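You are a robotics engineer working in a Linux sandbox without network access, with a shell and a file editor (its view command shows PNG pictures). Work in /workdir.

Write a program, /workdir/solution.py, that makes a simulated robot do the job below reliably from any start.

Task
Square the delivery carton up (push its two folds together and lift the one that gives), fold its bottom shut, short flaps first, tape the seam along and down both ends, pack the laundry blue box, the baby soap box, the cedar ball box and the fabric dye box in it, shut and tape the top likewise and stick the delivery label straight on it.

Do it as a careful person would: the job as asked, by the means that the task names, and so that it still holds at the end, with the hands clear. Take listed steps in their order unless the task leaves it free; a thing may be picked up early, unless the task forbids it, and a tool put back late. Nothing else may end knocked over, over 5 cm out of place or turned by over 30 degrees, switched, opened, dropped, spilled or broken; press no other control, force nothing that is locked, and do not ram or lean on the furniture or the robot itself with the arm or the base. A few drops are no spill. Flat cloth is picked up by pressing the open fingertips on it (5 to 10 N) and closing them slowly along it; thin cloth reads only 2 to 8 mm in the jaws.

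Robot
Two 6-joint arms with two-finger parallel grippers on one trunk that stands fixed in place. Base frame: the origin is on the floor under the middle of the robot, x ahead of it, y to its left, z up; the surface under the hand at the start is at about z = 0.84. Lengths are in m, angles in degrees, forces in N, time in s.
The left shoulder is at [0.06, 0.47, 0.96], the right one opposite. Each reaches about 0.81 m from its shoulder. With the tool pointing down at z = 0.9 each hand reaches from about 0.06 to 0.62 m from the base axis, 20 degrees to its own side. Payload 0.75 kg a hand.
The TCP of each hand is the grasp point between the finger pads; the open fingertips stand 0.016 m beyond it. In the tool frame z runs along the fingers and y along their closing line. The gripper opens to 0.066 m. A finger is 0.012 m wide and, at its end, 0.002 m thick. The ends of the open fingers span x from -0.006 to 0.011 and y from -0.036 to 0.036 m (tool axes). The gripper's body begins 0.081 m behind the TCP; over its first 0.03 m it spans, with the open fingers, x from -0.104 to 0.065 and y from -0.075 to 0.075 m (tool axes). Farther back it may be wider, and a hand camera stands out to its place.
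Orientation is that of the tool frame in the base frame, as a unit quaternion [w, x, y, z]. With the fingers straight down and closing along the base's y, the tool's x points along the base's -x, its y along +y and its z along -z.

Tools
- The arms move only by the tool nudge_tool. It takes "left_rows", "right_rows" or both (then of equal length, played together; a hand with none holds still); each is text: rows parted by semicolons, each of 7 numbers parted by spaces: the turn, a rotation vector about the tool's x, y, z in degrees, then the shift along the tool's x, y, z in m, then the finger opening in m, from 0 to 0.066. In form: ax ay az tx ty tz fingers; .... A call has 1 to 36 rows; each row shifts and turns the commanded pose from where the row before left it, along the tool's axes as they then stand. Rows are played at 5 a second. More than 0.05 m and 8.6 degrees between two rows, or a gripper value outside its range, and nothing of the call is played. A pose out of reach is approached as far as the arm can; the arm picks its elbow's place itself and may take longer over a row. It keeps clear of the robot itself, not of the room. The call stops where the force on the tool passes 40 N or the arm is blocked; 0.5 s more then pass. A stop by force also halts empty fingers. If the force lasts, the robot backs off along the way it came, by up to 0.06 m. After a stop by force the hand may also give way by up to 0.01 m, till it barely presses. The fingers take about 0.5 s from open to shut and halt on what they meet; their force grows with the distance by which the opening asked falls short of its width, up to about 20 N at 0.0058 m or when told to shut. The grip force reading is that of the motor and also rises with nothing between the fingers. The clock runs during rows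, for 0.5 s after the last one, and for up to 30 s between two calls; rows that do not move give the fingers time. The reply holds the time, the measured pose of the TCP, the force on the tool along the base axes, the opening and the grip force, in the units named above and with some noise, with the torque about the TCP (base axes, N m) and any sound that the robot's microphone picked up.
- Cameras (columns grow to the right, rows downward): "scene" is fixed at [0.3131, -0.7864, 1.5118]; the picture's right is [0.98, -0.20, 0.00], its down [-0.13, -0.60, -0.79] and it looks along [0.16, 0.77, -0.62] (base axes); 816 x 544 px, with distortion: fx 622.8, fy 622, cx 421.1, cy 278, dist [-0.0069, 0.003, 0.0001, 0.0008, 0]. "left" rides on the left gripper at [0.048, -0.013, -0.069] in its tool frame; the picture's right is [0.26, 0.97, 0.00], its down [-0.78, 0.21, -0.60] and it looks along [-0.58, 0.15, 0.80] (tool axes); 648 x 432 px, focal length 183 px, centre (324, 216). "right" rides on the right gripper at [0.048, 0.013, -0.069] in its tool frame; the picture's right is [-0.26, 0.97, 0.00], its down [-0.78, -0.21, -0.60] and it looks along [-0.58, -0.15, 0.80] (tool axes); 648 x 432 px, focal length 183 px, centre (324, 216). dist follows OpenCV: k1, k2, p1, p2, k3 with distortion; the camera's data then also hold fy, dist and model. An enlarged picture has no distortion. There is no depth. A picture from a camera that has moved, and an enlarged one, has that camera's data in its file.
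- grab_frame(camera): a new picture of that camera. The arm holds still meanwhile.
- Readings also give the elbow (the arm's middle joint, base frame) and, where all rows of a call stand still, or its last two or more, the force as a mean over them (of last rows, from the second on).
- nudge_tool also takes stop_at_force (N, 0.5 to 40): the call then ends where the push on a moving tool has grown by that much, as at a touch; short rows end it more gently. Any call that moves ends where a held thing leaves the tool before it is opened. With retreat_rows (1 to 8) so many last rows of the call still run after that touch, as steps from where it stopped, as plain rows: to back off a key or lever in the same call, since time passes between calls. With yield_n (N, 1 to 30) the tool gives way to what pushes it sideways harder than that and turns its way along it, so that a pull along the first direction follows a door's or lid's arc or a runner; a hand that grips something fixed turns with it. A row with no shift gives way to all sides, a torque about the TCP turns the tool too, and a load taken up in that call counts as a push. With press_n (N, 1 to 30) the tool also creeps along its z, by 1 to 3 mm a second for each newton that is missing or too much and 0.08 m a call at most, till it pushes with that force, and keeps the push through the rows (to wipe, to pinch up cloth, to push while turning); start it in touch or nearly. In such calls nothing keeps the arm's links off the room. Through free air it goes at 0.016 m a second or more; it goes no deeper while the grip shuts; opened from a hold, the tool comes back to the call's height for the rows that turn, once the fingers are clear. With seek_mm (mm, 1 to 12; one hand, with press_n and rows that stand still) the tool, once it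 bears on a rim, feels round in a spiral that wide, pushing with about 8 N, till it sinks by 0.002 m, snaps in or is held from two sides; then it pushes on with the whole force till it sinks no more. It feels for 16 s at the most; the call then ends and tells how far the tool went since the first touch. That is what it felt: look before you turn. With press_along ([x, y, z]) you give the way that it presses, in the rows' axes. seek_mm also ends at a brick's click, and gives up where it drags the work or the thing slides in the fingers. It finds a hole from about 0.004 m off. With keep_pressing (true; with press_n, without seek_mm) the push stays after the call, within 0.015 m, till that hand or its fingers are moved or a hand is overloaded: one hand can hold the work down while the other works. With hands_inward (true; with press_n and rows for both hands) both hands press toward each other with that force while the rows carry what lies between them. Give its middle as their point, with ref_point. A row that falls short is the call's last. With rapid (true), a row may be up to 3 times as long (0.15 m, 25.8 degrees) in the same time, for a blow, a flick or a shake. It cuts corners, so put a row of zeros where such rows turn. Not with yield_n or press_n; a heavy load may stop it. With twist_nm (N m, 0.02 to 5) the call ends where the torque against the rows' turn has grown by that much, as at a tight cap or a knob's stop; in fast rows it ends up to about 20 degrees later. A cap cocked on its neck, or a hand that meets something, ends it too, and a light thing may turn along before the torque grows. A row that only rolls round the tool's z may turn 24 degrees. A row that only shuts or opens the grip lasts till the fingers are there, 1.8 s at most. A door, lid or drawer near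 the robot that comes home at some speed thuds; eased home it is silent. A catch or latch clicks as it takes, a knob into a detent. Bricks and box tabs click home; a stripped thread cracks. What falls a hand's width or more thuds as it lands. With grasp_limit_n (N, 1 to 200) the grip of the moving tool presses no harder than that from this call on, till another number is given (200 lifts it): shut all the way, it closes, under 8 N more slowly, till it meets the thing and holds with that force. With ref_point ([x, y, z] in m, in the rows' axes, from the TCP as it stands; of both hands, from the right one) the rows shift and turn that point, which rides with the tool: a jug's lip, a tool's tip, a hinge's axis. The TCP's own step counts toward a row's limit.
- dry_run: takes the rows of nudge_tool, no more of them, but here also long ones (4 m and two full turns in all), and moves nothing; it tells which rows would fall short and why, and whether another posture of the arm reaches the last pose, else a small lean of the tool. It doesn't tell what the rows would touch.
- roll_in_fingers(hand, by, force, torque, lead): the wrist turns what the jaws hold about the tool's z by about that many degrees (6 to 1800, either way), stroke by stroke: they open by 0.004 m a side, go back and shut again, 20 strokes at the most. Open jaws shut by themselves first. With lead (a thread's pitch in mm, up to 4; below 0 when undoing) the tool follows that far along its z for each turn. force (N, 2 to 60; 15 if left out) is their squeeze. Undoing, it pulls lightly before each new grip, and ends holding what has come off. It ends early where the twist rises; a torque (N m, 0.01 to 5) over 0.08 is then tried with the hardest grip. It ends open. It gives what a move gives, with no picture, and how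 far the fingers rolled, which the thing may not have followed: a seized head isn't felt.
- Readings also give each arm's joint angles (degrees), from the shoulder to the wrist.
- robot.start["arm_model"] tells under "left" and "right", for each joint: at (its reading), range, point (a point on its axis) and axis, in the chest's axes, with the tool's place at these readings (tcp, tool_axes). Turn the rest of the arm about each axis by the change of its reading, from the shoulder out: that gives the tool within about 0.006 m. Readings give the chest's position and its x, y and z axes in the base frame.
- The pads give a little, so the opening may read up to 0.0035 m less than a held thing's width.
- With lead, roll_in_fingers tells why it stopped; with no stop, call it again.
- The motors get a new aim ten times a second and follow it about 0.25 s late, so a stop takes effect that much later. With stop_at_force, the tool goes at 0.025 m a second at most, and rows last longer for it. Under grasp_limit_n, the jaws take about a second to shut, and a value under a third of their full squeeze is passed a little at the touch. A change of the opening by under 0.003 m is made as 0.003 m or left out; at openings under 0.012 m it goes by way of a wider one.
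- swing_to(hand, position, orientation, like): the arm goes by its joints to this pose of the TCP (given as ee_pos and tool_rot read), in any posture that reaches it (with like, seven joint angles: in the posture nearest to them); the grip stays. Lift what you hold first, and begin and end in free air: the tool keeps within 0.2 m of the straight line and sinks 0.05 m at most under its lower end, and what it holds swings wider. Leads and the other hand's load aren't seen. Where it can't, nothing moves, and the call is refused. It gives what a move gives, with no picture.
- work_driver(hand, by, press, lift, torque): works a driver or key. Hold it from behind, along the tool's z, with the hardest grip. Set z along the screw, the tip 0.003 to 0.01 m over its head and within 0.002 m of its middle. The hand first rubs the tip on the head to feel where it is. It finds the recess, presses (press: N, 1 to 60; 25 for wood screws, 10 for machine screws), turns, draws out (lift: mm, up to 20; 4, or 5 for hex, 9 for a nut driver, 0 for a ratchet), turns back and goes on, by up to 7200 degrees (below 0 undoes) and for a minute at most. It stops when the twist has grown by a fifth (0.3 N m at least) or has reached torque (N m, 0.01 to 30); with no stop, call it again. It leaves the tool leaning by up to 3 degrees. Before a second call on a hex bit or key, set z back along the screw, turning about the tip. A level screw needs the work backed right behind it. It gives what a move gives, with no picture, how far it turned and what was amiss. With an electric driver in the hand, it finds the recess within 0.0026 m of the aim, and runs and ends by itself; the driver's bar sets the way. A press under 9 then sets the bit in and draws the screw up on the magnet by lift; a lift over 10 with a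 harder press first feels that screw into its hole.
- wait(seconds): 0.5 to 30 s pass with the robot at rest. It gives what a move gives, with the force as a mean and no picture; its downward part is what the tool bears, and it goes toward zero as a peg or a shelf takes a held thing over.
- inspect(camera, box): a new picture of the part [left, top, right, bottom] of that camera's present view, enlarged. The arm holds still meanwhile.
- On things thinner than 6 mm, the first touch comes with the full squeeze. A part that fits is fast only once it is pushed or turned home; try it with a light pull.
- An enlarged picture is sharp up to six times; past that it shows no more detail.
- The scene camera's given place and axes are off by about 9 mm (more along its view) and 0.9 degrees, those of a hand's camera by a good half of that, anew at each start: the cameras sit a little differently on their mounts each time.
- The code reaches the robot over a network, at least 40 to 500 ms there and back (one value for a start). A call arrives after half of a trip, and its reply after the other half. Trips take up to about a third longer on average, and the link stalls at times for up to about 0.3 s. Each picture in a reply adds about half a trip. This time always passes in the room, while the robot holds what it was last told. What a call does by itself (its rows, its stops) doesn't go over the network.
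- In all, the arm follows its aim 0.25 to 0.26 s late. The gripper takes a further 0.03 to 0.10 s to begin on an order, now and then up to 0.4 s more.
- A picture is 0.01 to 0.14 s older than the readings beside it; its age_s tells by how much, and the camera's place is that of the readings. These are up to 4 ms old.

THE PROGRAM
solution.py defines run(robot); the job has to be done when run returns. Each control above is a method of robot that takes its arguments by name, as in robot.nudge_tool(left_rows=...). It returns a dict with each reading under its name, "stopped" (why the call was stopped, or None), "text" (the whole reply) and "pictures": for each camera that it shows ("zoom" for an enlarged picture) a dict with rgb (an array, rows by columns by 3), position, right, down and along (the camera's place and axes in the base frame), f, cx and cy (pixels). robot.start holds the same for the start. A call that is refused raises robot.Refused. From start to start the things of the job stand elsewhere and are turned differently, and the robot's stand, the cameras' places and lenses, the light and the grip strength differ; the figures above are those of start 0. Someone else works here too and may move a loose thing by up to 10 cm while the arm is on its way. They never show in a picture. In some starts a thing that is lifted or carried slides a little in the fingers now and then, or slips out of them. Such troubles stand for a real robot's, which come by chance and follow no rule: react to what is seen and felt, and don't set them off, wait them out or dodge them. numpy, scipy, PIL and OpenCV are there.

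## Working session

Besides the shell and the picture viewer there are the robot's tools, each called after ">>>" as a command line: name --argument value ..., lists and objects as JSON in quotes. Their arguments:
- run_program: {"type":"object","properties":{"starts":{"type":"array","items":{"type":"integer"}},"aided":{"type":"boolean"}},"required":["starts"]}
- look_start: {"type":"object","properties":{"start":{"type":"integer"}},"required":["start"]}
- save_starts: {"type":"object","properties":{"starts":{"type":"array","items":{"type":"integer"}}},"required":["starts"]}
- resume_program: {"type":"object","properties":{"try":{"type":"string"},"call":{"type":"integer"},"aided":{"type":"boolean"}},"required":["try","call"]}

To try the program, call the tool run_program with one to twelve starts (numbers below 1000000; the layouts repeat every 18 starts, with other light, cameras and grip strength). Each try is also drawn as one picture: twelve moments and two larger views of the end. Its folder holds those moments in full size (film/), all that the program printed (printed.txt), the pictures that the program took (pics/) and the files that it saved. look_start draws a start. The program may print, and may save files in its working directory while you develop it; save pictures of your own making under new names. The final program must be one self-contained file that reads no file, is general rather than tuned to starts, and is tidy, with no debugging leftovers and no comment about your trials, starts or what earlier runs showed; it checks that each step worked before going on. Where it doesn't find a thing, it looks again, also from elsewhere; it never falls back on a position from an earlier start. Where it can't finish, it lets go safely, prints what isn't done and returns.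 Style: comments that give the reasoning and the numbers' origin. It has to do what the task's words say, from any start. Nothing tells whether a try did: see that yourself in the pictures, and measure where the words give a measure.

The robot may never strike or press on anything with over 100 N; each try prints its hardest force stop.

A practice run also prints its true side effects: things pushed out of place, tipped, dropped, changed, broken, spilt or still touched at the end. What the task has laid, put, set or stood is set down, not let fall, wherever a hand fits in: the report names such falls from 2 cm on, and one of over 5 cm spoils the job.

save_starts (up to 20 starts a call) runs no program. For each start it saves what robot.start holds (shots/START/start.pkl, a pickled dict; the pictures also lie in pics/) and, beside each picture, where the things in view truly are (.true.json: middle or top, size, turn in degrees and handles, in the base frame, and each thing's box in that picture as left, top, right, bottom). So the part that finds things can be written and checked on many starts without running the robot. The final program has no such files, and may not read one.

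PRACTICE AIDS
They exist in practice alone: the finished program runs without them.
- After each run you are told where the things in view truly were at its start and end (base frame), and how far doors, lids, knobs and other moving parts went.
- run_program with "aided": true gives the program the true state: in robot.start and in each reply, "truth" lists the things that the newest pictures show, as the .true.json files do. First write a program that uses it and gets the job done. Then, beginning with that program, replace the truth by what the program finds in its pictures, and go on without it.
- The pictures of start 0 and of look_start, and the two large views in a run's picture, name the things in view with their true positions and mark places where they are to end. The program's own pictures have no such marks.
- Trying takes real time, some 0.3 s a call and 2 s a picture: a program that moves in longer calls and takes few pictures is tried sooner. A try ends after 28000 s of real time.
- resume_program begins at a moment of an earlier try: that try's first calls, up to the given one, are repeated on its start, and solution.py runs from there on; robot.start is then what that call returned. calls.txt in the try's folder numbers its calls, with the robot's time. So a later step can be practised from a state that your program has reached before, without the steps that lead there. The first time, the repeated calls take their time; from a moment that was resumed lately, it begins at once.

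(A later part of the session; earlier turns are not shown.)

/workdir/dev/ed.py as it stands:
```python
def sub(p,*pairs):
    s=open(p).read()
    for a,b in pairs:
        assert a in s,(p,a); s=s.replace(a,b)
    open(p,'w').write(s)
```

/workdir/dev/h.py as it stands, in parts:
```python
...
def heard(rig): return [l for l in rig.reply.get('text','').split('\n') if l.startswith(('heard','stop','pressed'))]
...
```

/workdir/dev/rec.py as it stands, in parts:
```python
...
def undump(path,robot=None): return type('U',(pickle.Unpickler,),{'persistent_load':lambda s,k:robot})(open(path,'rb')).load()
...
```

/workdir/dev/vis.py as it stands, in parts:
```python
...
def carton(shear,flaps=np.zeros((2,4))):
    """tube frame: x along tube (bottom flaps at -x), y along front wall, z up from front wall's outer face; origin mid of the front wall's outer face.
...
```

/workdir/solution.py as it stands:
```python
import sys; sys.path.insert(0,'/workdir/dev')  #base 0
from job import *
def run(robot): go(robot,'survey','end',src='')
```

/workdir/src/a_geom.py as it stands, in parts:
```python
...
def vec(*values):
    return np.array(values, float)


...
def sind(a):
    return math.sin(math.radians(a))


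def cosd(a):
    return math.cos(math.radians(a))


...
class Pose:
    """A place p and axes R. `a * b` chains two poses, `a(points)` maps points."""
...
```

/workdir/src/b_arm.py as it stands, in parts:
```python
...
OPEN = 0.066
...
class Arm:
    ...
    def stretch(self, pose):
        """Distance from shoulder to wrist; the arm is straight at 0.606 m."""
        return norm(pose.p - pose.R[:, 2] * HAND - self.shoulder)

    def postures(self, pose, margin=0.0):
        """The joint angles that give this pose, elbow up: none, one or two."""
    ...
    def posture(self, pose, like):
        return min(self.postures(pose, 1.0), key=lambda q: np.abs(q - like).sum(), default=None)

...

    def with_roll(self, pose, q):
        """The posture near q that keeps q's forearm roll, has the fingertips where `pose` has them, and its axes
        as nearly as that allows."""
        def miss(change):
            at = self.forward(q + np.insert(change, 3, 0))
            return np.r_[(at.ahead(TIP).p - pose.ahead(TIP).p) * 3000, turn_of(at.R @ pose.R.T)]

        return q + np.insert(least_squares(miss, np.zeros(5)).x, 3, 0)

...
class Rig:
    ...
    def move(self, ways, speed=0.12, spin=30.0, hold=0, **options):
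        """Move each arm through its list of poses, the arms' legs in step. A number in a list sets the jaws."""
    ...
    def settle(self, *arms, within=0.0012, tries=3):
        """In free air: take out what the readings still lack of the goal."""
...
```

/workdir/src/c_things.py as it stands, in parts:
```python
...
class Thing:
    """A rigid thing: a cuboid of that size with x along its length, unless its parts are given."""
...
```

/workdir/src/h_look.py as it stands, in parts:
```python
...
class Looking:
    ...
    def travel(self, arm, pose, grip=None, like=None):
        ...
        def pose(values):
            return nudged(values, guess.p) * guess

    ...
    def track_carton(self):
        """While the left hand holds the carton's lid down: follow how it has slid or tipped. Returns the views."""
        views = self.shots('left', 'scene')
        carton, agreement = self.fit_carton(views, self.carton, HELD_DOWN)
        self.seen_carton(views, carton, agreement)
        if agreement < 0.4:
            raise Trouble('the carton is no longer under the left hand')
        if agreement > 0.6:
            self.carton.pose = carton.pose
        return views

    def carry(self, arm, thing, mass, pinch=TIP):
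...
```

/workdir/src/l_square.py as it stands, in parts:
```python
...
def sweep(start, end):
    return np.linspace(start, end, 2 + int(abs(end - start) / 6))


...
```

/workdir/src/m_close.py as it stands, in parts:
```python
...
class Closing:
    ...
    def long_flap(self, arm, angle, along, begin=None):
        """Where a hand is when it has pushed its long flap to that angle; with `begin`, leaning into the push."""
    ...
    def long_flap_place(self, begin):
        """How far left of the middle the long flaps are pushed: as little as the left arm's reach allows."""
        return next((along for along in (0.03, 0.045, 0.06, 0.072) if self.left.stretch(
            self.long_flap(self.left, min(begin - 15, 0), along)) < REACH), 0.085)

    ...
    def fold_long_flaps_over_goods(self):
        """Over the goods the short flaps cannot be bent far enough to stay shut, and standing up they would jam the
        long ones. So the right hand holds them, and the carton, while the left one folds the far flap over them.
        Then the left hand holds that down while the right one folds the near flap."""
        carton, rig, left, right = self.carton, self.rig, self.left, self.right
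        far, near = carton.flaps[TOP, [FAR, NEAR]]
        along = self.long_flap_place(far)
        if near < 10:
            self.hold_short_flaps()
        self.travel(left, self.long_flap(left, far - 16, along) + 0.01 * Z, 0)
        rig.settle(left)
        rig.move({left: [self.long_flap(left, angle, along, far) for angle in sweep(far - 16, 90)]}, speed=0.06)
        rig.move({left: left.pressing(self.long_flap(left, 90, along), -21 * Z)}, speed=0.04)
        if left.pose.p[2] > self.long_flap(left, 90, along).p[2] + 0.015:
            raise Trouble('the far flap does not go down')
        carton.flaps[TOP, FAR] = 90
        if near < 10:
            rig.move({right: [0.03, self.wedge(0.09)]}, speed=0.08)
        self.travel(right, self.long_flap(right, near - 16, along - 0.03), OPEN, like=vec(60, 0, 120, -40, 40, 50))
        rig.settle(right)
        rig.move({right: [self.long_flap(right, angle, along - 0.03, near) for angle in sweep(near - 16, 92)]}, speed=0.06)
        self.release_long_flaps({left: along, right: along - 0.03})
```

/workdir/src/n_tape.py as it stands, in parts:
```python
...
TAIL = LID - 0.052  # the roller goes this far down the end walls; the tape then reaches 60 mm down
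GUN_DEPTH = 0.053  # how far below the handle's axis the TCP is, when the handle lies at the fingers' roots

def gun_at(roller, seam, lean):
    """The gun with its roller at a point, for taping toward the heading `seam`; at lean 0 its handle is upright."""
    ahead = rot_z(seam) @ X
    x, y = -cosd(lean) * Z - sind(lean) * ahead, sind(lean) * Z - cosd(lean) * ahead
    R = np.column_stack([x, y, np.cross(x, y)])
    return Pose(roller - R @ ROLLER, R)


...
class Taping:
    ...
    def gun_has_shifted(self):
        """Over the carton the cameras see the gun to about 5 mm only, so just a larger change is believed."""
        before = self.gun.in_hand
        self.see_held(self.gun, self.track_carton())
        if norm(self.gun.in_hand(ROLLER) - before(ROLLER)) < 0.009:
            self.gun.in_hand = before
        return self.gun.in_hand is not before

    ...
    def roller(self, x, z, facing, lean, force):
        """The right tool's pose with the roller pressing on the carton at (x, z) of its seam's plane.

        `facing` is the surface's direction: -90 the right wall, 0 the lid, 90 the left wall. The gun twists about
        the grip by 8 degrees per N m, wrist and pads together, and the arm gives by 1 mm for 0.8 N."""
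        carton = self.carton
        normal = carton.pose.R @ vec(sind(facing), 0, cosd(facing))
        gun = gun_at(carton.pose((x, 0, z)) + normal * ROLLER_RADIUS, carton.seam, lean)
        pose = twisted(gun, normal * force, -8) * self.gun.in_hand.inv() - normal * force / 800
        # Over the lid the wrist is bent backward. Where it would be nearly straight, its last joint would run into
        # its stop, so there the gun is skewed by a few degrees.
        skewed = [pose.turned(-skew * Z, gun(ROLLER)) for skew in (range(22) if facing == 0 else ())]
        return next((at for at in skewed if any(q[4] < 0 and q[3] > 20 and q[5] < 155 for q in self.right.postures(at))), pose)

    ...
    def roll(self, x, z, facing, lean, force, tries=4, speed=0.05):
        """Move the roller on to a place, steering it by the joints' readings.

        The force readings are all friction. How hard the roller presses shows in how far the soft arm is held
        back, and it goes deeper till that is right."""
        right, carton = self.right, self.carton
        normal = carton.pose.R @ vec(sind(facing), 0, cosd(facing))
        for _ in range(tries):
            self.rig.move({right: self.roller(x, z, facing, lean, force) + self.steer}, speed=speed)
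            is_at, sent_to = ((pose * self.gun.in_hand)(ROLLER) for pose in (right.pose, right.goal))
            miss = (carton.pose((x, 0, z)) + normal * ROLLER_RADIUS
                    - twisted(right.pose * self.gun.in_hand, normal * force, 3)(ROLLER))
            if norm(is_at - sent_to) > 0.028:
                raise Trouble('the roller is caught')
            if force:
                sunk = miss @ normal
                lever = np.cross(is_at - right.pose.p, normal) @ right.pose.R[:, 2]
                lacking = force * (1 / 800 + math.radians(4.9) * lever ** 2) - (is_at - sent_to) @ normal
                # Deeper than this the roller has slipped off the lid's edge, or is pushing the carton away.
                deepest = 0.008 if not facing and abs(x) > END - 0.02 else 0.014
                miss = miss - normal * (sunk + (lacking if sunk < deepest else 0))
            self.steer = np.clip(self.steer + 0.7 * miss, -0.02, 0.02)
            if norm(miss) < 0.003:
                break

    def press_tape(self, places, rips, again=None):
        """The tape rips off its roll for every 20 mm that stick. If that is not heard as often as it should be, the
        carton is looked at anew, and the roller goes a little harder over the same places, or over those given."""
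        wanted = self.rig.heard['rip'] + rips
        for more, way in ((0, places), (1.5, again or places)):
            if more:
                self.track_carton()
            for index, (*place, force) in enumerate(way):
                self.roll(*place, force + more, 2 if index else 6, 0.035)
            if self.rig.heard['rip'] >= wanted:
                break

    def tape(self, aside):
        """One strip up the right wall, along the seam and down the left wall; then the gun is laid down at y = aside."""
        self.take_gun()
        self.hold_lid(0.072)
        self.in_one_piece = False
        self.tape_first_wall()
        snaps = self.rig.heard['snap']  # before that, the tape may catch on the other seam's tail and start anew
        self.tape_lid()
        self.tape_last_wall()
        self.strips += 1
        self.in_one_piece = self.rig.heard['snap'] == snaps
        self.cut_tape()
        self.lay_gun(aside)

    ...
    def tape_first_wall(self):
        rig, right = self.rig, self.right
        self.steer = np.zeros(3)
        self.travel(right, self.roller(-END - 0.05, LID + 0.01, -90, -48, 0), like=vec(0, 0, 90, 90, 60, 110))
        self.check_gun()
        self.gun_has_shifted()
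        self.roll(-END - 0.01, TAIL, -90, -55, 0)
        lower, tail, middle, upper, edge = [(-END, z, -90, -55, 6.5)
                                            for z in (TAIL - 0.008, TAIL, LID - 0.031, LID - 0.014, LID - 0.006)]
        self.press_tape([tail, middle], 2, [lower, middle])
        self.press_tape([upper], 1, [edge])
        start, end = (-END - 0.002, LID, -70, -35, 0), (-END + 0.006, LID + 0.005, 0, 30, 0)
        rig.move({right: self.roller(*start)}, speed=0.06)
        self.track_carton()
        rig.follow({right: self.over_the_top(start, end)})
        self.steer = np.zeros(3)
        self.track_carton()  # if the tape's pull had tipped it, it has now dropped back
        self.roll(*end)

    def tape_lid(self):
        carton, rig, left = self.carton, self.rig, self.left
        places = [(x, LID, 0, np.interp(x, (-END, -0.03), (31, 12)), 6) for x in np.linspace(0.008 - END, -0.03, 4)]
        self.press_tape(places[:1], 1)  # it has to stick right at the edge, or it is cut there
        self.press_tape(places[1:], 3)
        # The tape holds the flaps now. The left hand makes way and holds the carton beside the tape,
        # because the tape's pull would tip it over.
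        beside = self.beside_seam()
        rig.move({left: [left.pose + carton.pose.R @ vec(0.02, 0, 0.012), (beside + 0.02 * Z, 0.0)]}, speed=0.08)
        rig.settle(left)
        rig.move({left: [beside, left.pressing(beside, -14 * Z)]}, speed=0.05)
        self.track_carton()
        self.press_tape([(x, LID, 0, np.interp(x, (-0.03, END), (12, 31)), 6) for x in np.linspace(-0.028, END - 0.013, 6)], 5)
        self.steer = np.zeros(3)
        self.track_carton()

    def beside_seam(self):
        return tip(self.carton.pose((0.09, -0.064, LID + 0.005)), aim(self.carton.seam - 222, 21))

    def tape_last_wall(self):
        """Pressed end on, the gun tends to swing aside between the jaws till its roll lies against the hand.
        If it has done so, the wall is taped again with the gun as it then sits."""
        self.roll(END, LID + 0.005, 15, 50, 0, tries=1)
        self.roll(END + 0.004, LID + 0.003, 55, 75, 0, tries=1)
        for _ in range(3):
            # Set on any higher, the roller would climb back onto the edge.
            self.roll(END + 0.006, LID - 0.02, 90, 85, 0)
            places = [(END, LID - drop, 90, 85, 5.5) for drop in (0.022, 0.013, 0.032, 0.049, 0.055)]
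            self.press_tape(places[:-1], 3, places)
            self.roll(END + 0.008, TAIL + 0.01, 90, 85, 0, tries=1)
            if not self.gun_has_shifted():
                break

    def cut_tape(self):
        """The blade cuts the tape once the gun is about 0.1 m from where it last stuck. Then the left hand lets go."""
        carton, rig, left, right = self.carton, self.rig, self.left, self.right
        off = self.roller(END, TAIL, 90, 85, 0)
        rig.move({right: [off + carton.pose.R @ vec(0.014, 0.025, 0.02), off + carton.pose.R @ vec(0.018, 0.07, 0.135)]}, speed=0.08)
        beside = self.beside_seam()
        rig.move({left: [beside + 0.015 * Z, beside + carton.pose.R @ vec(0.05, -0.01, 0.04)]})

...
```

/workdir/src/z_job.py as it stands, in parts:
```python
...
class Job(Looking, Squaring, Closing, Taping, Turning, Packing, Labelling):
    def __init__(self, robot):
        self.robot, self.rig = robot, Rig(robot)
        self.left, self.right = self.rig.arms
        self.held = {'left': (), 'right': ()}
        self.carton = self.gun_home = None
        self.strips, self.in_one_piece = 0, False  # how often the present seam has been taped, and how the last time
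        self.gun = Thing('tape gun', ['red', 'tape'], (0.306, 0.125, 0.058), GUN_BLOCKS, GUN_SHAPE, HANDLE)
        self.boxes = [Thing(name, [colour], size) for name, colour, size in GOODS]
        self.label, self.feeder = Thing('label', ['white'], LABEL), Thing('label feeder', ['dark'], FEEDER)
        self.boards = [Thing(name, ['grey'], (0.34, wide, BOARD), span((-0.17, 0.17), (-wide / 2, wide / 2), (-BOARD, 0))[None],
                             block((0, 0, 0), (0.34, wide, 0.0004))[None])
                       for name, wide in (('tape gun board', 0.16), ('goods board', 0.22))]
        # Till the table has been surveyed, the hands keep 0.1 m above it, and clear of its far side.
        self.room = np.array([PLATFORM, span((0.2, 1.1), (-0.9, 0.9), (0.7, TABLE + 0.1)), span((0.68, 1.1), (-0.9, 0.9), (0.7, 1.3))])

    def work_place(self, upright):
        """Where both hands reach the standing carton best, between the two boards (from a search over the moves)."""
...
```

```bash
cd /workdir/dev; cat tx.py; grep -E "^#(25[5-9]|26[0-2]) " ../runs/115_start21/texts.txt | grep -oE "^#[0-9]+|right_(ee_pos|contact_force|joint angles|torque): \[[^]]*\]" | paste - - - - -; sed -n 29,56p ../runs/115_start21/log.txt | cut -c1-200
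```

```text
"""python3 dev/tx.py RUN first last [left|right]: the replies in short"""
import sys,glob,re
d=sorted(glob.glob(f'/workdir/runs/{sys.argv[1]}*'))[-1]; a,b=map(int,sys.argv[2:4]); side=sys.argv[4:] or ['left','right']
C={int(l.split()[0]):l.split()[-1] for l in open(d+'/calls.txt') if l[0].isdigit()}
T={l.split()[1]:l.split()[0]+l.split()[-1][:2] for l in open(d+'/calls.txt') if l[0].isdigit()}
base=re.search(r'#base (\d+)',open(d+'/solution.py').read()); base=int(base[1]) if base else 0
for l in open(d+'/texts.txt'):
    n=int(l.split()[0][1:])
    if a<=n<=b:
        P=l.strip().split(' | '); o=[]
        for p in P[1:]:
            m=re.match(r'(left|right)_(ee_pos|opening|joint angles|contact_force|mean force): (.*)',p)
            if m:
                if m[1] in side and (m[2] in('ee_pos','opening') or len(side)==1 and m[2]!='mean force'): o.append(re.sub(r'[\[\],]','',m[3]) if m[2]!='joint angles' else ' '.join('%.0f'%x for x in eval(m[3])))
            elif 'joints allow' not in p and 'picture' not in p: o.append(p[:130])
        print(n,P[0].split()[-1],T.get(P[0].split()[-1],''),' | '.join(o))
#255	right_ee_pos: [0.2789, 0.167, 1.0263]	right_contact_force: [-2.0, 7.2, 1.1]	right_joint angles: [85.7, 46.9, 0.0, 58.8, 84.9, -59.0, 17.5]	#256
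right_ee_pos: [0.2784, 0.1656, 1.0088]	right_contact_force: [-1.5, 7.6, 1.0]	right_joint angles: [85.7, 47.9, 0.0, 60.6, 83.3, -59.3, 20.8]	#257	right_ee_pos: [0.2793, 0.1749, 1.014]
right_contact_force: [-1.3, -21.1, -2.5]	right_joint angles: [85.9, 50.3, 0.0, 54.7, 85.9, -59.7, 18.3]	#258	#259	#260
right_ee_pos: [0.278, 0.181, 0.9991]	right_contact_force: [0.8, -1.7, -2.0]	right_joint angles: [85.4, 50.1, 0.0, 56.2, 86.9, -55.8, 18.2]	#261	right_ee_pos: [0.2537, 0.1715, 0.9804]
right_contact_force: [-0.8, 5.6, -1.2]	right_joint angles: [87.9, 49.0, 0.0, 60.6, 88.3, -58.5, 19.6]	#262	right_ee_pos: [0.207, 0.1545, 1.1001]	right_contact_force: [0.8, 2.2, -10.8]
right_joint angles: [92.7, 37.5, 0.0, 58.1, 97.6, -62.8, 2.2]				
== tape call 171 t=235 made 170
[173] see gun 0.87 err [3.2 0.3 -0.1] yaw 1.3
[175] see gun 0.72 err [2.1 0.6 -0.1] yaw 1.3
[184] see gun 0.79 err [1.6 0.6 -0. ] yaw 1.1
[186] see gun 0.62 err [1.4 0.6 -0. ] yaw 0.7
[197] see gun held 0.68 roller err [-1 -2 -9] piv -3.0 true -1.2 [-72 18 -55]
[201] see carton 0.88 [375 -139 966] s 119 sh 94 [54 90 51 90] err [0.1 0.1 0.1] 0.4 1.0 [1 -3 -2 -2]
[207] see carton 0.93 [376 -143 966] s 119 sh 92 [90 90 89 90] err [-0. -1.5 -0.2] -0.1 -0.0 [0 -3 -1 -2]
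[207] see gun held 0.55 roller err [-2 -4 0] piv 1.0 true 0.1 [-72 18 -51]
[218] see carton 0.94 [376 -143 966] s 119 sh 92 [90 90 91 90] err [-0. -1.4 -0.1] -0.0 0.0 [0 -3 0 -2]
[221] see carton 0.93 [376 -143 967] s 119 sh 93 [90 90 90 90] err [0.1 -1.4 0.2] -0.2 0.2 [0 -3 0 -2]
[236] see carton 0.90 [376 -141 966] s 118 sh 92 [90 90 90 90] err [0.8 -0.6 0.2] -0.3 -0.7 [0 -3 -1 -2]
[248] see carton 0.95 [376 -142 966] s 119 sh 92 [90 90 88 90] err [0.5 -2. -0.3] -0.1 -0.2 [0 -3 -2 -2]
[259] see carton 0.93 [377 -142 966] s 119 sh 93 [90 90 88 90] err [-0.3 -0.5 -0.5] -0.3 0.1 [0 -3 -2 -2]
[259] see gun held 0.64 roller err [-6 6 -3] piv -2.8 true -2.4 [-69 11 -57]
! tape the bottom: a move was stopped: stopped in row 3 (right hand): the force on the tool passed its limit at 40 N (the readings are from after the stop); the commanded pose is now the measured one
 at call 260 move:296 < roll:183 < tape_last_wall:281 < tape:220 < <lambda>:45 < attempt:79
! get clear: a move was stopped: stopped in row 5 (right hand): the force on the tool passed its limit at 40 N (the readings are from after the stop); the commanded pose is now the measured one
 at call 261 move:296 < draw_back:116 < recover:96
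refused right [105. 30. 65. 94. -74. 6.] [61. -1. 82. 55. 36. 13.] it found no way there; nothing moved
refused right [87. 18. 72. 79. -30. 9.] [61. -1. 82. 55. 36. 13.] it found no way there; nothing moved
refused right [87. 18. 72. 79. -30. 9.] [71. 7. 78. 64. 10. 11.] it found no way there; nothing moved
[281] see gun held 0.69 roller err [-2 -4 1] piv -0.2 true -0.7 [-72 17 -52]
[294] see carton 0.89 [378 -141 967] s 119 sh 93 [87 90 87 90] err [0.6 0. 0.2] 0.2 0.4 [-3 -3 -3 -1]
! tape the bottom: not yet
[296] see gun 0.80 err [2.1 0.4 -0. ] yaw 0.7
[298] see gun 0.63 err [1.5 0.8 -0.1] yaw 0.4
[309] see gun held 0.73 roller err [-3 -1 -3] piv -0.6 true 0.1 [-71 17 -52]
```

```bash
cd /workdir/dev; cat > /tmp/a.py <<'E'
import sys; sys.path.insert(0,'/workdir/dev')
from job import *
import glob
for run in ('115_start9','115_start20','115_start21','115_start22','115_start23','112_start15'):
  for st,up in (('tape',False),('tape2',True)):
    try: j=undump(f'/workdir/runs/{run}/before_{st}.pkl')
    except Exception as e: continue
    j.gun.in_hand=Pose(vec(-.071,.0165,-.053),np.diag([-1,1,-1.])) 
    j.carton.pose=j.work_place(up)
    o=[]
    for lean in (85,78,70):
        p=j.roller(END+.008,TAIL+.01,90,lean,0); o.append('%.3f'%j.right.stretch(p))
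    print(run,st,j.carton.pose.p.round(3),round(j.carton.seam),o,(j.carton.pose.inv()*p).p.round(3), 'left lid %.3f'%j.left.stretch(j.beside_seam()))
E
python3 /tmp/a.py
```

```text
115_start9 tape [ 0.375 -0.155  0.966] 121 ['0.537', '0.534', '0.530'] [ 0.322 -0.053  0.114] left lid 0.501
115_start9 tape2 [ 0.341 -0.123  0.892] 134 ['0.497', '0.491', '0.483'] [ 0.322 -0.053  0.114] left lid 0.388
115_start20 tape [ 0.415 -0.155  0.966] 119 ['0.550', '0.547', '0.543'] [ 0.322 -0.053  0.114] left lid 0.540
115_start20 tape2 [ 0.387 -0.136  0.892] 132 ['0.490', '0.485', '0.477'] [ 0.322 -0.053  0.114] left lid 0.437
115_start21 tape [ 0.375 -0.144  0.966] 121 ['0.548', '0.545', '0.541'] [ 0.322 -0.053  0.114] left lid 0.494
115_start21 tape2 [ 0.338 -0.099  0.892] 134 ['0.520', '0.514', '0.506'] [ 0.322 -0.053  0.114] left lid 0.369
115_start22 tape [ 0.432 -0.169  0.966] 118 ['0.545', '0.543', '0.538'] [ 0.322 -0.053  0.114] left lid 0.566
115_start23 tape [ 0.375 -0.155  0.966] 121 ['0.537', '0.534', '0.530'] [ 0.322 -0.053  0.114] left lid 0.501
115_start23 tape2 [ 0.336 -0.121  0.892] 134 ['0.498', '0.492', '0.484'] [ 0.322 -0.053  0.114] left lid 0.383
112_start15 tape [ 0.375 -0.155  0.966] 121 ['0.537', '0.534', '0.530'] [ 0.322 -0.053  0.114] left lid 0.501
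112_start15 tape2 [ 0.339 -0.122  0.892] 134 ['0.497', '0.492', '0.483'] [ 0.322 -0.053  0.114] left lid 0.386
```

```bash
cd /workdir; grep -n "track_carton\|steer" src/*.py | grep -v "^src/n_tape"; cat src/l_square.py; cat dev/ed.py
```

```text
src/h_look.py:259:    def track_carton(self):
from h_look import *
# ---------------------------------------------------------------- squaring the carton

OVERBEND = 132  # the corners keep six tenths of this; much less lets the tube fall flat again


def sweep(start, end):
    return np.linspace(start, end, 2 + int(abs(end - start) / 6))


class Squaring:
    def open_tube(self):
        """The left fingertips push against the left fold's flap and hold the lower wall by the 4 mm that its own flap
        stands out. The right ones push the right fold toward them and lift it."""
        rig, left, right = self.rig, self.left, self.right
        place, reached = place_of(self.carton), max(self.carton.shear - 4, 0)
        across = -0.04  # lifted any farther from the left hand, the carton would tip and slip from under it

        def lip(x, z):
            """The left tool with its foremost corner x beyond the lower flap's edge."""
            return tip(place((x - HINGE[0] - FLAP + 0.006 * sind(slant), along, z)), place.R @ aim(slant, 42, 90))

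        def fold(angle, radius=WIDE - 0.007, dip=None):
            """The right tool with its rear finger at the fold: alone, it fits between that and the tape gun's board."""
            R = place.R @ aim(90, dip or np.interp(angle, (0, 14, 45, 90), (83, 66, 62, 40)), 90)
            return tip(place((across, -LONG / 2 - radius * cosd(angle), 0.003 + radius * sind(angle))) + R[:, 1] * OPEN / 2, R)

        for slant, along in ((-25, 0), (-35, 0), (-45, 0.01), (-55, 0.025), (-62, 0.042), (-62, 0.06)):
            if left.stretch(lip(0.01, 0)) < REACH:
                break
        gap = distances(place([(across, -LONG / 2 - WIDE, 0.005)]), self.boards[0].blocks()).min()
        beside = fold(reached, WIDE + np.clip(gap - 0.007, 0.003, 0.007))
        self.travel(right, beside + 0.05 * Z, OPEN)
        self.travel(left, lip(-0.01, 0.05), 0)
        self.carton_stays()
        rig.move({left: lip(-0.01, 0.012), right: beside + 0.016 * Z}, speed=0.06)
        rig.settle(left, right)
        # The lip is only 3.5 mm high, so the left fingers feel for the table first.
        rig.move({left: left.pressing(lip(-0.01, 0), -3 * Z), right: beside}, speed=0.03)
        table = left.pose.ahead(TIP).p[2] - TABLE
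        self.note(f'felt {table:.4f} {slant} gap {gap:.3f}')
        rig.move({left: lip(-0.01, table + 0.008)}, speed=0.03)
        rig.settle(left, within=0.0008)
        rig.move({left: lip(0.007, table + 0.008)}, speed=0.03)
        rig.move({left: left.pressing(lip(0.007, table + CARD), -9 * Z)}, speed=0.03)
        for angle in np.unique(np.maximum(reached, (0, 8, 18, 40, OVERBEND))):
            self.note(f'lift {reached} {left.pose.ahead(TIP).p[2] - TABLE - table:.4f}')
            if left.pose.ahead(TIP).p[2] < TABLE + table + CARD / 3:
                break  # the left fingers have dropped off the lip
            rig.move({right: [fold(angle) for angle in sweep(reached, angle)]}, speed=0.07 if angle else 0.03)
            reached = angle
        else:
            self.dwell()
        # Where the corners come to rest the finger rises off the fold, which it might otherwise drag shut again.
        back = ([fold(angle, WIDE + np.interp(angle, (80, 98), (0.02, -0.007)), 40) for angle in sweep(OVERBEND, 75)]
                if reached == OVERBEND else [fold(angle) for angle in sweep(reached, 2)])
        rig.move({right: back}, speed=0.07)
        rig.move({right: right.goal.ahead(-0.06), left: [lip(0.004, 0.012), lip(-0.04, 0.03)]}, speed=0.08)
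        self.carton = lying(place, 85 if reached == OVERBEND else 3)

    def stand_tube(self, goal):
        """The right jaws reach into the tube and take its upper wall behind the flap's crease. They push it square,
        and stand it on its top flaps at `goal`, with the wall that they hold toward the robot."""
        rig, right = self.rig, self.right
        place, shear = place_of(self.carton), self.carton.shear
        grip = tip(vec(0, WIDE / 2 + CARD / 2, 0.009 - HINGE[0]), EYE)

        def at(angle):
            carton = lying(place, angle)
            return carton.pose * (grip + vec(-cosd(angle), sind(angle) - 1, 0) * WIDE / 2)

        self.travel(right, at(shear).ahead(-0.11), 0.04, like=vec(85, 15, 125, -95, 87, -127))
        self.carton_stays()
        rig.move({right: at(shear).ahead(-0.05)})
        rig.settle(right)
        rig.move({right: [at(shear), 0.0]}, speed=0.08, hold=2)
        if not 0.001 < right.opening < 0.006:
            raise Trouble('the wall is not between the jaws')
        # Bent to their stop at 135 degrees, the corners come to rest square. The table's friction holds the lower wall.
        for shift, press in ((-0.035, 5), (0, 8), (0, 8)):
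            if shear > 86:
                break
            place = place + shift * Y
            rig.move({right: at(shear) + 0.004 * Z}, speed=0.08)
            rig.move({right: [right.pressing(at(angle), -press * Z) for angle in sweep(shear, 135)]}, speed=0.07)
            self.dwell()
            rig.move({right: [right.pressing(at(angle), -press * Z) for angle in sweep(135, 92)]}, speed=0.07)
            rig.move({right: at(90) + 0.012 * Z}, speed=0.06)
            views = self.shots('left', 'scene')
            carton, agreement = self.fit_carton(views, lying(place + 0.012 * Z, 85), vec(5, 15, 3, 1, 1, 2))
            self.seen_carton(views, carton, agreement)
            shear = carton.shear if agreement > 0.6 else 80
        right.load = (0.12, -grip.p, right.opening)
        end = Pose(goal.p, goal.R @ np.diag([-1.0, 1, -1])) * grip
        rig.move({right: at(90) + vec(-0.02, -0.02, 0.065)})
        last = right.posture(end + 0.035 * Z, right.q_goal)
        if last is None:
            raise Trouble('the carton cannot be turned upright')
        way = [right.forward(q) for q in np.linspace(right.q_goal, last, 14)]
        self.carton = Carton(goal, 90)
        rig.move({right: [pose + Z * max(0, TABLE + 0.03 - Carton(pose * grip.inv(), 90).blocks()[..., 2].min())
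                          for pose in way]}, speed=0.15)
        rig.move({right: [end + 0.015 * Z, end - 0.001 * Z]}, speed=0.05)
        right.load = None
        rig.move({right: 0.03}, hold=2)
        rig.move({right: end.ahead(-0.1)})
def sub(p,*pairs):
    s=open(p).read()
    for a,b in pairs:
        assert a in s,(p,a); s=s.replace(a,b)
    open(p,'w').write(s)
```

```bash
cd /workdir/dev; cat > /tmp/e.py <<'E'
from ed import *
s=open('/workdir/src/n_tape.py').read()
a=s.index('    def press_tape('); b=s.index('    def tape(self')
s=s[:a]+'''    def press_tape(self, places, rips=1, again=None):
        """Roll over some places and listen: the tape rips off its roll for every 20 mm that stick.

        It sticks only within 15 mm of the seam, and the gun tends to creep toward the hand between the jaws. So if
        too few rips are heard, the roller is lifted, and set on harder and in the other lane: at the same places,
        or at those given."""
        wanted, way = self.rig.heard['rip'] + rips, places
        for more in (0, 1.5, 1.5):
            if more:
                self.lift_roller(*way[-1])
                self.lane = LANES[0] if self.gun_has_shifted() else sum(LANES) - self.lane
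                way = again or places
                self.lift_roller(*way[0])
            for index, (*place, force) in enumerate(way):
                self.roll(*place, force + more, 2 if index else 6, 0.035)
            if self.rig.heard['rip'] >= wanted:
                break

    def lift_roller(self, x, z, facing, lean, _):
        self.roll(x + 0.006 * sind(facing), z + 0.006 * cosd(facing), facing, lean, 0, tries=2)

'''+s[b:]
open('/workdir/src/n_tape.py','w').write(s)
sub('/workdir/src/n_tape.py',
("GUN_DEPTH = 0.053","LANES = -0.002, -0.01  # where the roller runs, from the seam toward the robot\nGUN_DEPTH = 0.053"),
("gun_at(carton.pose((x, 0, z))","gun_at(carton.pose((x, self.lane, z))"),
("miss = (carton.pose((x, 0, z)) +","miss = (carton.pose((x, self.lane, z)) +"),
("        self.steer = np.zeros(3)\n        self.travel(right, self.roller(-END - 0.05","        self.lane = LANES[0]\n        self.travel(right, self.roller(-END - 0.05"),
("        self.press_tape([upper], 1, [edge])\n","        self.track_carton()  # the roller tips it by up to 3 degrees\n        self.press_tape([upper], 1, [edge])\n"),
("        rig.move({right: self.roller(*start)}, speed=0.06)\n        self.track_carton()\n","        rig.move({right: self.roller(*start)}, speed=0.06)\n"),
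("        self.steer = np.zeros(3)\n        self.track_carton()  # if","        self.track_carton()  # if"),
("""        places = [(x, LID, 0, np.interp(x, (-END, -0.03), (31, 12)), 6) for x in np.linspace(0.008 - END, -0.03, 4)]
        self.press_tape(places[:1], 1)  # it has to stick right at the edge, or it is cut there
        self.press_tape(places[1:], 3)
""","""        # It has to stick right at the first edge, or it is cut there. The long flaps end 7 mm short of the last one.
        places = [(x, LID, 0, np.interp(x, (-END, -0.03, END), (31, 12, 31)), 6)
                  for x in np.minimum(np.linspace(0.008 - END, END - 0.01, 12), END - 0.014)]
        for place in places[:5]:
            self.press_tape([place])
"""),
("""        self.press_tape([(x, LID, 0, np.interp(x, (-0.03, END), (12, 31)), 6) for x in np.linspace(-0.028, END - 0.013, 6)], 5)
        self.steer = np.zeros(3)
""","""        for place in places[5:]:
            self.press_tape([place])
"""),
)
s=open('/workdir/src/n_tape.py').read()
a=s.index('    def tape_last_wall('); b=s.index('    def cut_tape(self')
s=s[:a]+'''    def tape_last_wall(self):
        self.roll(END, LID + 0.005, 15, 50, 0, tries=1)
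        self.roll(END + 0.004, LID + 0.003, 55, 75, 0, tries=1)
        # Set on any higher, the roller would climb back onto the edge.
        first, upper, middle, tail, lower = [(END, LID - drop, 90, 85, 5.5) for drop in (0.022, 0.013, 0.032, 0.049, 0.055)]
        self.lift_roller(*first)
        self.press_tape([first, upper, middle], 2)
        self.press_tape([tail], 1, [middle, lower])
        self.lift_roller(*tail)

'''+s[b:]
open('/workdir/src/n_tape.py','w').write(s)
sub('/workdir/src/h_look.py',("""            self.carton.pose = carton.pose
        return views""","""            self.carton.pose = carton.pose
        self.steer = np.zeros(3)  # what the roller has been steered by so far is now in the carton's pose
        return views"""))
sub('/workdir/src/z_job.py',("        self.gun = Thing(","        self.lane, self.steer = LANES[0], np.zeros(3)\n        self.gun = Thing("))
sub('/workdir/src/b_arm.py',("    def with_roll(self","""    def start_for(self, poses):
        \"\"\"The posture at the first pose from which the joints go through the others most evenly.\"\"\"
        def jumps(q):
            way = [q]
            for pose in poses[1:]:
                way.append(min(self.postures(pose, 4.0), key=lambda q: np.abs(q - way[-1]).sum(), default=way[-1]))
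            return (np.diff(way, axis=0) ** 2).sum()

        return min(self.postures(poses[0], 2.0), key=jumps, default=None)

    def with_roll(self"""))
sub('/workdir/src/m_close.py',
("        carton.flaps[TOP, FAR] = 90\n","        carton.flaps[TOP, FAR] = 54  # as it will spring back\n"),
("""        self.travel(right, self.long_flap(right, near - 16, along - 0.03), OPEN, like=vec(60, 0, 120, -40, 40, 50))
        rig.settle(right)
        rig.move({right: [self.long_flap(right, angle, along - 0.03, near) for angle in sweep(near - 16, 92)]}, speed=0.06)
""","""        way = [self.long_flap(right, angle, along - 0.03, near) for angle in sweep(near - 16, 92)]
        self.travel(right, way[0], OPEN, right.start_for(way))
        rig.settle(right)
        rig.move({right: way}, speed=0.06)
"""))
E
python3 /tmp/e.py; cat > /tmp/a.py <<'E'
import sys; sys.path.insert(0,'/workdir/dev')
from job import *
import glob
for f in sorted(glob.glob('/workdir/runs/11[25]_*/before_top.pkl')):
    j=undump(f); c=j.carton
    far,near=c.flaps[1,[0,2]]
    along=j.long_flap_place(far)
    way=[j.long_flap(j.right,a,along-.03,near) for a in sweep(near-16,92)]
    q=j.right.start_for(way); Q=[q]
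    for p in way[1:]: Q.append(j.right.posture(p,Q[-1]))
    Q=np.array(Q)
    print(f[14:26],c.pose.p.round(3),round(c.seam),q.round(),Q[-1].round(),np.abs(np.diff(Q,axis=0)).max().round(),np.abs(Q[:,4]).min().round())
E
python3 /tmp/a.py
```

```text
Traceback (most recent call last):
  File "/tmp/e.py", line 1, in <module>
    from ed import *
ModuleNotFoundError: No module named 'ed'
Traceback (most recent call last):
  File "/tmp/a.py", line 9, in <module>
    q=j.right.start_for(way); Q=[q]
      ^^^^^^^^^^^^^^^^^
AttributeError: 'Arm' object has no attribute 'start_for'
```

```bash
cd /workdir/dev; export PYTHONPATH=/workdir/dev; python3 /tmp/e.py && python3 /tmp/a.py
```

```text
Traceback (most recent call last):
  File "/tmp/a.py", line 2, in <module>
    from job import *
  File "/workdir/dev/job.py", line 2, in <module>
    from rec import *
  File "/workdir/dev/rec.py", line 2, in <module>
    from h import *
  File "/workdir/dev/h.py", line 3, in <module>
    for _m in sorted(glob.glob('/workdir/src/[a-z]_*.py')): exec('from %s import *'%os.path.basename(_m)[:-3])
                                                            ~~~~^^^^^^^^^^^^^^^^^^^^^^^^^^^^^^^^^^^^^^^^^^^^^^
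  File "<string>", line 1, in <module>
  File "/workdir/src/a_geom.py", line 5, in <module>
    import cv2
ModuleNotFoundError: No module named 'cv2'
```

```bash
cd /workdir/dev; echo "PP=$PYTHONPATH"; python3 /tmp/a.py
```

```text
112_start10/ [ 0.385 -0.144  0.892] 131 [  53.  -29.  159. -148.   21.  154.] [ 47.  -2. 121.  -6.  28.  10.] 27.0 8.0
112_start11/ [ 0.337 -0.12   0.892] 134 [  70.  -31.  161. -123.   28.  136.] [ 55.  -4. 123. -12.  28.  20.] 13.0 17.0
112_start13/ [ 0.334 -0.119  0.892] 133 [  74.  -31.  159. -112.   31.  128.] [ 56.  -5. 123. -16.  29.  25.] 11.0 22.0
112_start15/ [ 0.339 -0.122  0.892] 134 [  70.  -31.  160. -121.   28.  135.] [ 55.  -4. 123. -13.  29.  20.] 13.0 18.0
112_start16/ [ 0.334 -0.128  0.892] 134 [  69.  -34.  162. -120.   27.  133.] [ 54.  -6. 125. -12.  28.  19.] 14.0 17.0
115_start12/ [ 0.337 -0.121  0.892] 134 [  71.  -31.  160. -118.   28.  132.] [ 55.  -5. 123. -14.  29.  21.] 12.0 19.0
115_start18/ [ 0.34  -0.121  0.892] 134 [ 68. -31. 161.  56. -27. -43.] [  54.   -4.  123.  168.  -29. -161.] 14.0 16.0
115_start19/ [ 0.345 -0.124  0.892] 133 [  67.  -31.  160. -122.   27.  135.] [ 53.  -4. 123. -12.  29.  19.] 14.0 17.0
115_start20/ [ 0.388 -0.136  0.892] 131 [  55.  -27.  158. -144.   22.  152.] [ 47.  -1. 119.  -7.  28.  11.] 24.0 10.0
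115_start21/ [ 0.34  -0.097  0.892] 135 [  68.  -26.  158. -130.   27.  142.] [ 56.  -1. 120. -11.  29.  18.] 15.0 15.0
115_start22/ [ 0.438 -0.17   0.892] 131 [  32.  -24.  156.  157.   22. -162.] [ 37.   2. 116.   5.  29.  -8.] 37.0 6.0
115_start23/ [ 0.337 -0.119  0.892] 135 [  69.  -32.  161. -123.   27.  135.] [ 55.  -5. 123. -12.  29.  19.] 14.0 17.0
115_start9/b [ 0.342 -0.122  0.892] 132 [  72.  -30.  160. -117.   31.  132.] [ 55.  -4. 122. -15.  29.  24.] 11.0 20.0
```

```bash
cd /workdir/dev; cat > /tmp/e.py <<'E'
import sys; sys.path.insert(0,'/workdir/dev')
from ed import *
sub('/workdir/src/b_arm.py',("return (np.diff(way, axis=0) ** 2).sum()","return (np.diff(way, axis=0) ** 2).sum() + np.abs(way).max()"),
("the joints go through the others most evenly.","the joints go through the others evenly, and clear of their stops."))
E
python3 /tmp/e.py; python3 /tmp/a.py | cut -c1-110 | tail -7; cd /workdir; for r in 9 22; do grep -A12 "== crease" runs/115_start$r/log.txt | cut -c1-150; done; grep -A8 "== long" runs/115_start23/log.txt | cut -c1-150;  grep -B2 -A2 "spread.*not yet" runs/115_start{9,18}/log.txt | cut -c1-150
```

```text
115_start18/ [ 0.34  -0.121  0.892] 134 [  68.  -31.  161. -124.   27.  137.] [ 54.  -4. 123. -12.  29.  19.] 
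115_start19/ [ 0.345 -0.124  0.892] 133 [  67.  -31.  160. -122.   27.  135.] [ 53.  -4. 123. -12.  29.  19.] 
115_start20/ [ 0.388 -0.136  0.892] 131 [  55.  -27.  158. -144.   22.  152.] [ 47.  -1. 119.  -7.  28.  11.] 
115_start21/ [ 0.34  -0.097  0.892] 135 [  68.  -26.  158. -130.   27.  142.] [ 56.  -1. 120. -11.  29.  18.] 
115_start22/ [ 0.438 -0.17   0.892] 131 [  32.  -24.  156.  157.   22. -162.] [ 37.   2. 116.   5.  29.  -8.] 
115_start23/ [ 0.337 -0.119  0.892] 135 [  69.  -32.  161. -123.   27.  135.] [ 55.  -5. 123. -12.  29.  19.] 
115_start9/b [ 0.342 -0.122  0.892] 132 [  72.  -30.  160. -117.   31.  132.] [ 55.  -4. 122. -15.  29.  24.] 
== crease call 125 t=151 made 124
[147] see carton 0.90 [373 -157 967] s 124 sh 92 [2 89 -2 90] err [-0.6 0.5 0.4] -0.1 -0.3 [2 2 -2 -4]
! crease the short bottom flaps: not yet
[157] see carton 0.89 [369 -161 967] s 127 sh 92 [0 89 -1 90] err [-0.3 -0.1 0.2] 0.1 -0.2 [0 -8 -1 5]
! crease the short bottom flaps: not yet
[167] see carton 0.87 [371 -162 967] s 129 sh 92 [0 95 -1 89] err [0.1 -0.5 0.3] 0.3 -0.2 [0 -2 -1 -8]
== long call 167 t=219 made 166
[188] see carton 0.87 [368 -160 967] s 126 sh 92 [0 93 -1 94] err [-0.2 -0.1 0.3] 0.1 -0.1 [0 -3 -1 -3]
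[196] see carton 0.91 [367 -159 966] s 125 sh 92 [0 95 -1 94] err [-1. 0.8 0.2] -0.2 -0.6 [0 -2 -1 -3]
[201] see carton 0.81 [367 -161 967] s 126 sh 92 [30 95 35 94] err [-0.9 -0.3 0.2] 0.4 -0.3 [0 -2 -1 -3]
[211] see carton 0.85 [368 -161 967] s 126 sh 92 [56 90 51 90] err [-0. -0.2 0.2] 0.2 -0.2 [3 -6 -2 -8]
== tape call 211 t=268 made 210
[213] see gun 0.83 err [4.4 2.1 -0.1] yaw 1.3
== crease call 230 t=280 made 229
[249] see carton 0.82 [440 -169 967] s 117 sh 93 [1 91 -2 89] err [1. -0.6 0.4] 0.3 0.2 [1 0 -1 4]
! crease the short bottom flaps: not yet
[259] see carton 0.83 [442 -167 967] s 116 sh 93 [1 91 -2 89] err [1.1 -0.4 0.4] 0.3 0.1 [0 1 -1 -5]
== long call 259 t=331 made 258
[267] see carton 0.83 [442 -167 966] s 116 sh 93 [0 91 -2 93] err [1. -0. 0.] -0.2 0.0 [0 0 -1 -1]
[275] see carton 0.75 [452 -167 967] s 123 sh 93 [28 91 37 93] err [0.7 0.6 0.2] -0.6 0.1 [2 1 -2 0]
[285] see carton 0.82 [453 -167 967] s 124 sh 93 [56 90 51 90] err [1.3 -0.3 0.1] 0.2 0.1 [3 0 -2 -2]
== tape call 285 t=364 made 284
[305] see carton 0.85 [439 -166 966] s 122 sh 93 [55 90 51 90] err [1.3 -0.3 0.1] 0.1 0.1 [3 0 -2 -2]
[307] see gun 0.81 err [3.5 1.1 -0. ] yaw 0.4
[309] see gun 0.76 err [2.4 1.3 -0. ] yaw 0.4
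[317] see gun 0.79 err [3.5 0.7 -0.1] yaw 0.9
== long call 140 t=196 made 139
[148] see carton 0.90 [373 -153 967] s 123 sh 92 [1 86 -1 92] err [-0.5 1.3 0.2] 0.3 -0.1 [1 0 -2 -2]
[156] see carton 0.82 [376 -159 966] s 122 sh 91 [31 86 -11 92] err [2.7 -2.3 -0.1] 0.0 -0.4 [2 -1 -50 5]
! fold the long bottom flaps: a short flap jams the long ones
 at call 156 fold_long_flaps:98 < attempt:79
[166] see carton 0.86 [335 -176 966] s 129 sh 92 [16 78 17 78] err [0.3 1.3 0.2] 0.1 -0.1 [2 -8 -1 -9]
! fold the long bottom flaps: not yet
[186] see carton 0.88 [337 -179 966] s 126 sh 92 [16 86 17 84] err [-0. 0.8 0.1] 0.2 -0.2 [2 0 -2 -3]
[193] see carton 0.86 [336 -178 966] s 126 sh 92 [14 87 17 85] err [-0.5 1.5 0.1] 0.3 -0.2 [1 1 -1 -2]
runs/115_start9/log.txt-[672] see carton 0.70 [342 -123 892] s 132 sh 89 [2 4 0 3] err [0.5 -1.2 -0.1] -0.1 2.0 [2 3 -1 1]
runs/115_start9/log.txt-[682] see carton 0.81 [342 -123 892] s 133 sh 88 [-39 3 -3 1] err [0.3 -1. -0.4] 0.3 0.7 [1 1 32 -1]
runs/115_start9/log.txt:! spread the long top flaps: not yet
runs/115_start9/log.txt-[687] see carton 0.75 [341 -122 892] s 133 sh 88 [-39 1 6 2] err [-1.1 -0.4 -0.4] 0.3 0.4 [1 0 41 1]
runs/115_start9/log.txt-[698] see carton 0.84 [342 -122 892] s 132 sh 88 [-41 2 -37 1] err [-0.3 -0.6 -0.2] -0.0 0.3 [1 1 -1 0]
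--
runs/115_start18/log.txt-[418] see carton 0.72 [339 -122 892] s 135 sh 90 [2 3 0 2] err [-0.1 -0.9 0. ] 1.0 2.1 [2 2 -1 0]
runs/115_start18/log.txt-[430] see carton 0.80 [340 -122 892] s 135 sh 89 [-40 2 5 3] err [1.4 0.1 -0.7] 1.1 1.2 [1 1 39 1]
runs/115_start18/log.txt:! spread the long top flaps: not yet
runs/115_start18/log.txt-[436] see carton 0.73 [338 -123 892] s 135 sh 88 [-41 1 9 2] err [-0.9 -0.3 -0.5] 0.8 1.0 [0 0 43 0]
runs/115_start18/log.txt-[448] see carton 0.85 [340 -121 892] s 134 sh 88 [-41 2 -37 2] err [0.8 -0.3 -0.4] 0.5 0.6 [0 2 -1 1]
```

```bash
cd /workdir/dev; cat show.py; rm -f /tmp/m.png; python3 show.py 115_start18/looks/430_carton; python3 tr.py 115_start23 150 160
```

```text
"""python3 show.py [-t] file-glob... : overlays of logged looks (-t: at the true pose)"""
from job import *
def overlay(path,true=False,w=400):
    j,V,thing,pose,P=undump(path)[:5]; pose=P if true and P else pose
    B=pose.blocks() if isinstance(pose,Carton) else pose(thing.shape); thing=next((t for t in (j.carton,j.gun,j.label,j.feeder,*j.boards,*j.boxes) if t.name==thing.name))
    return [(draw(v,[Outline(v,B,j.things(thing,True),.005).match(thing.colours,4)],crop=B,scale=w),os.path.basename(path)[:14]+' '+v.camera) for v in V]
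if __name__=='__main__':
    A=[a for a in sys.argv[1:] if a[0]!='-']; o=[x for a in A for f in sorted(glob.glob('/workdir/runs/'+a+'*')) for x in overlay(f,'-t' in sys.argv)]
    sheet([i for i,_ in o],4,400,tags=[t for _,t in o])
150 dC 0 0 0 / 0.1 -0.0 -0.2 sh93 0 86 0 94 | L 27 -106 50 | R 33 99 54 op 0 66
151 dC 0 0 0 / 0.1 -0.0 -0.2 sh93 0 86 0 94 | L 27 -106 49 | R 33 99 55 op 0 66
152 dC 0 0 0 / 0.1 -0.0 -0.2 sh93 0 86 0 94 | L 26 -105 56 | R 34 99 54 op 0 66
153 dC -2 1 0 / 0.0 0.0 -0.4 sh91 30 87 38 87 | L 29 -52 53 | R 34 43 46 op 0 66
154 dC -2 1 0 / 0.0 -0.1 -0.4 sh91 30 87 38 87 | L 29 -52 53 | R 34 43 46 op 0 66
155 dC -2 1 0 / 0.0 -0.1 -0.4 sh91 30 87 38 87 | L 29 -52 53 | R 34 43 46 op 0 66
156 dC -2 1 0 / 0.0 -0.1 -0.4 sh91 30 87 39 87 | L 29 -52 53 | R 34 43 46 op 0 66
157 dC -2 2 0 / -0.0 -0.1 -0.4 sh92 30 87 38 87 | L 29 -52 53 | R 34 43 46 op 0 66
158 dC -2 32 0 / 0.0 -0.1 1.8 sh92 14 86 18 87 | L 27 -67 49 | R 36 44 142 op 0 66
159 dC 2 46 0 / 0.0 -0.0 6.4 sh92 14 86 18 87 | L 16 -82 52 | R 35 29 144 op 30 66
160 dC 2 46 0 / 0.0 -0.0 6.4 sh92 14 86 18 87 | L 55 -107 131 | R 35 29 144 op 30 66
```

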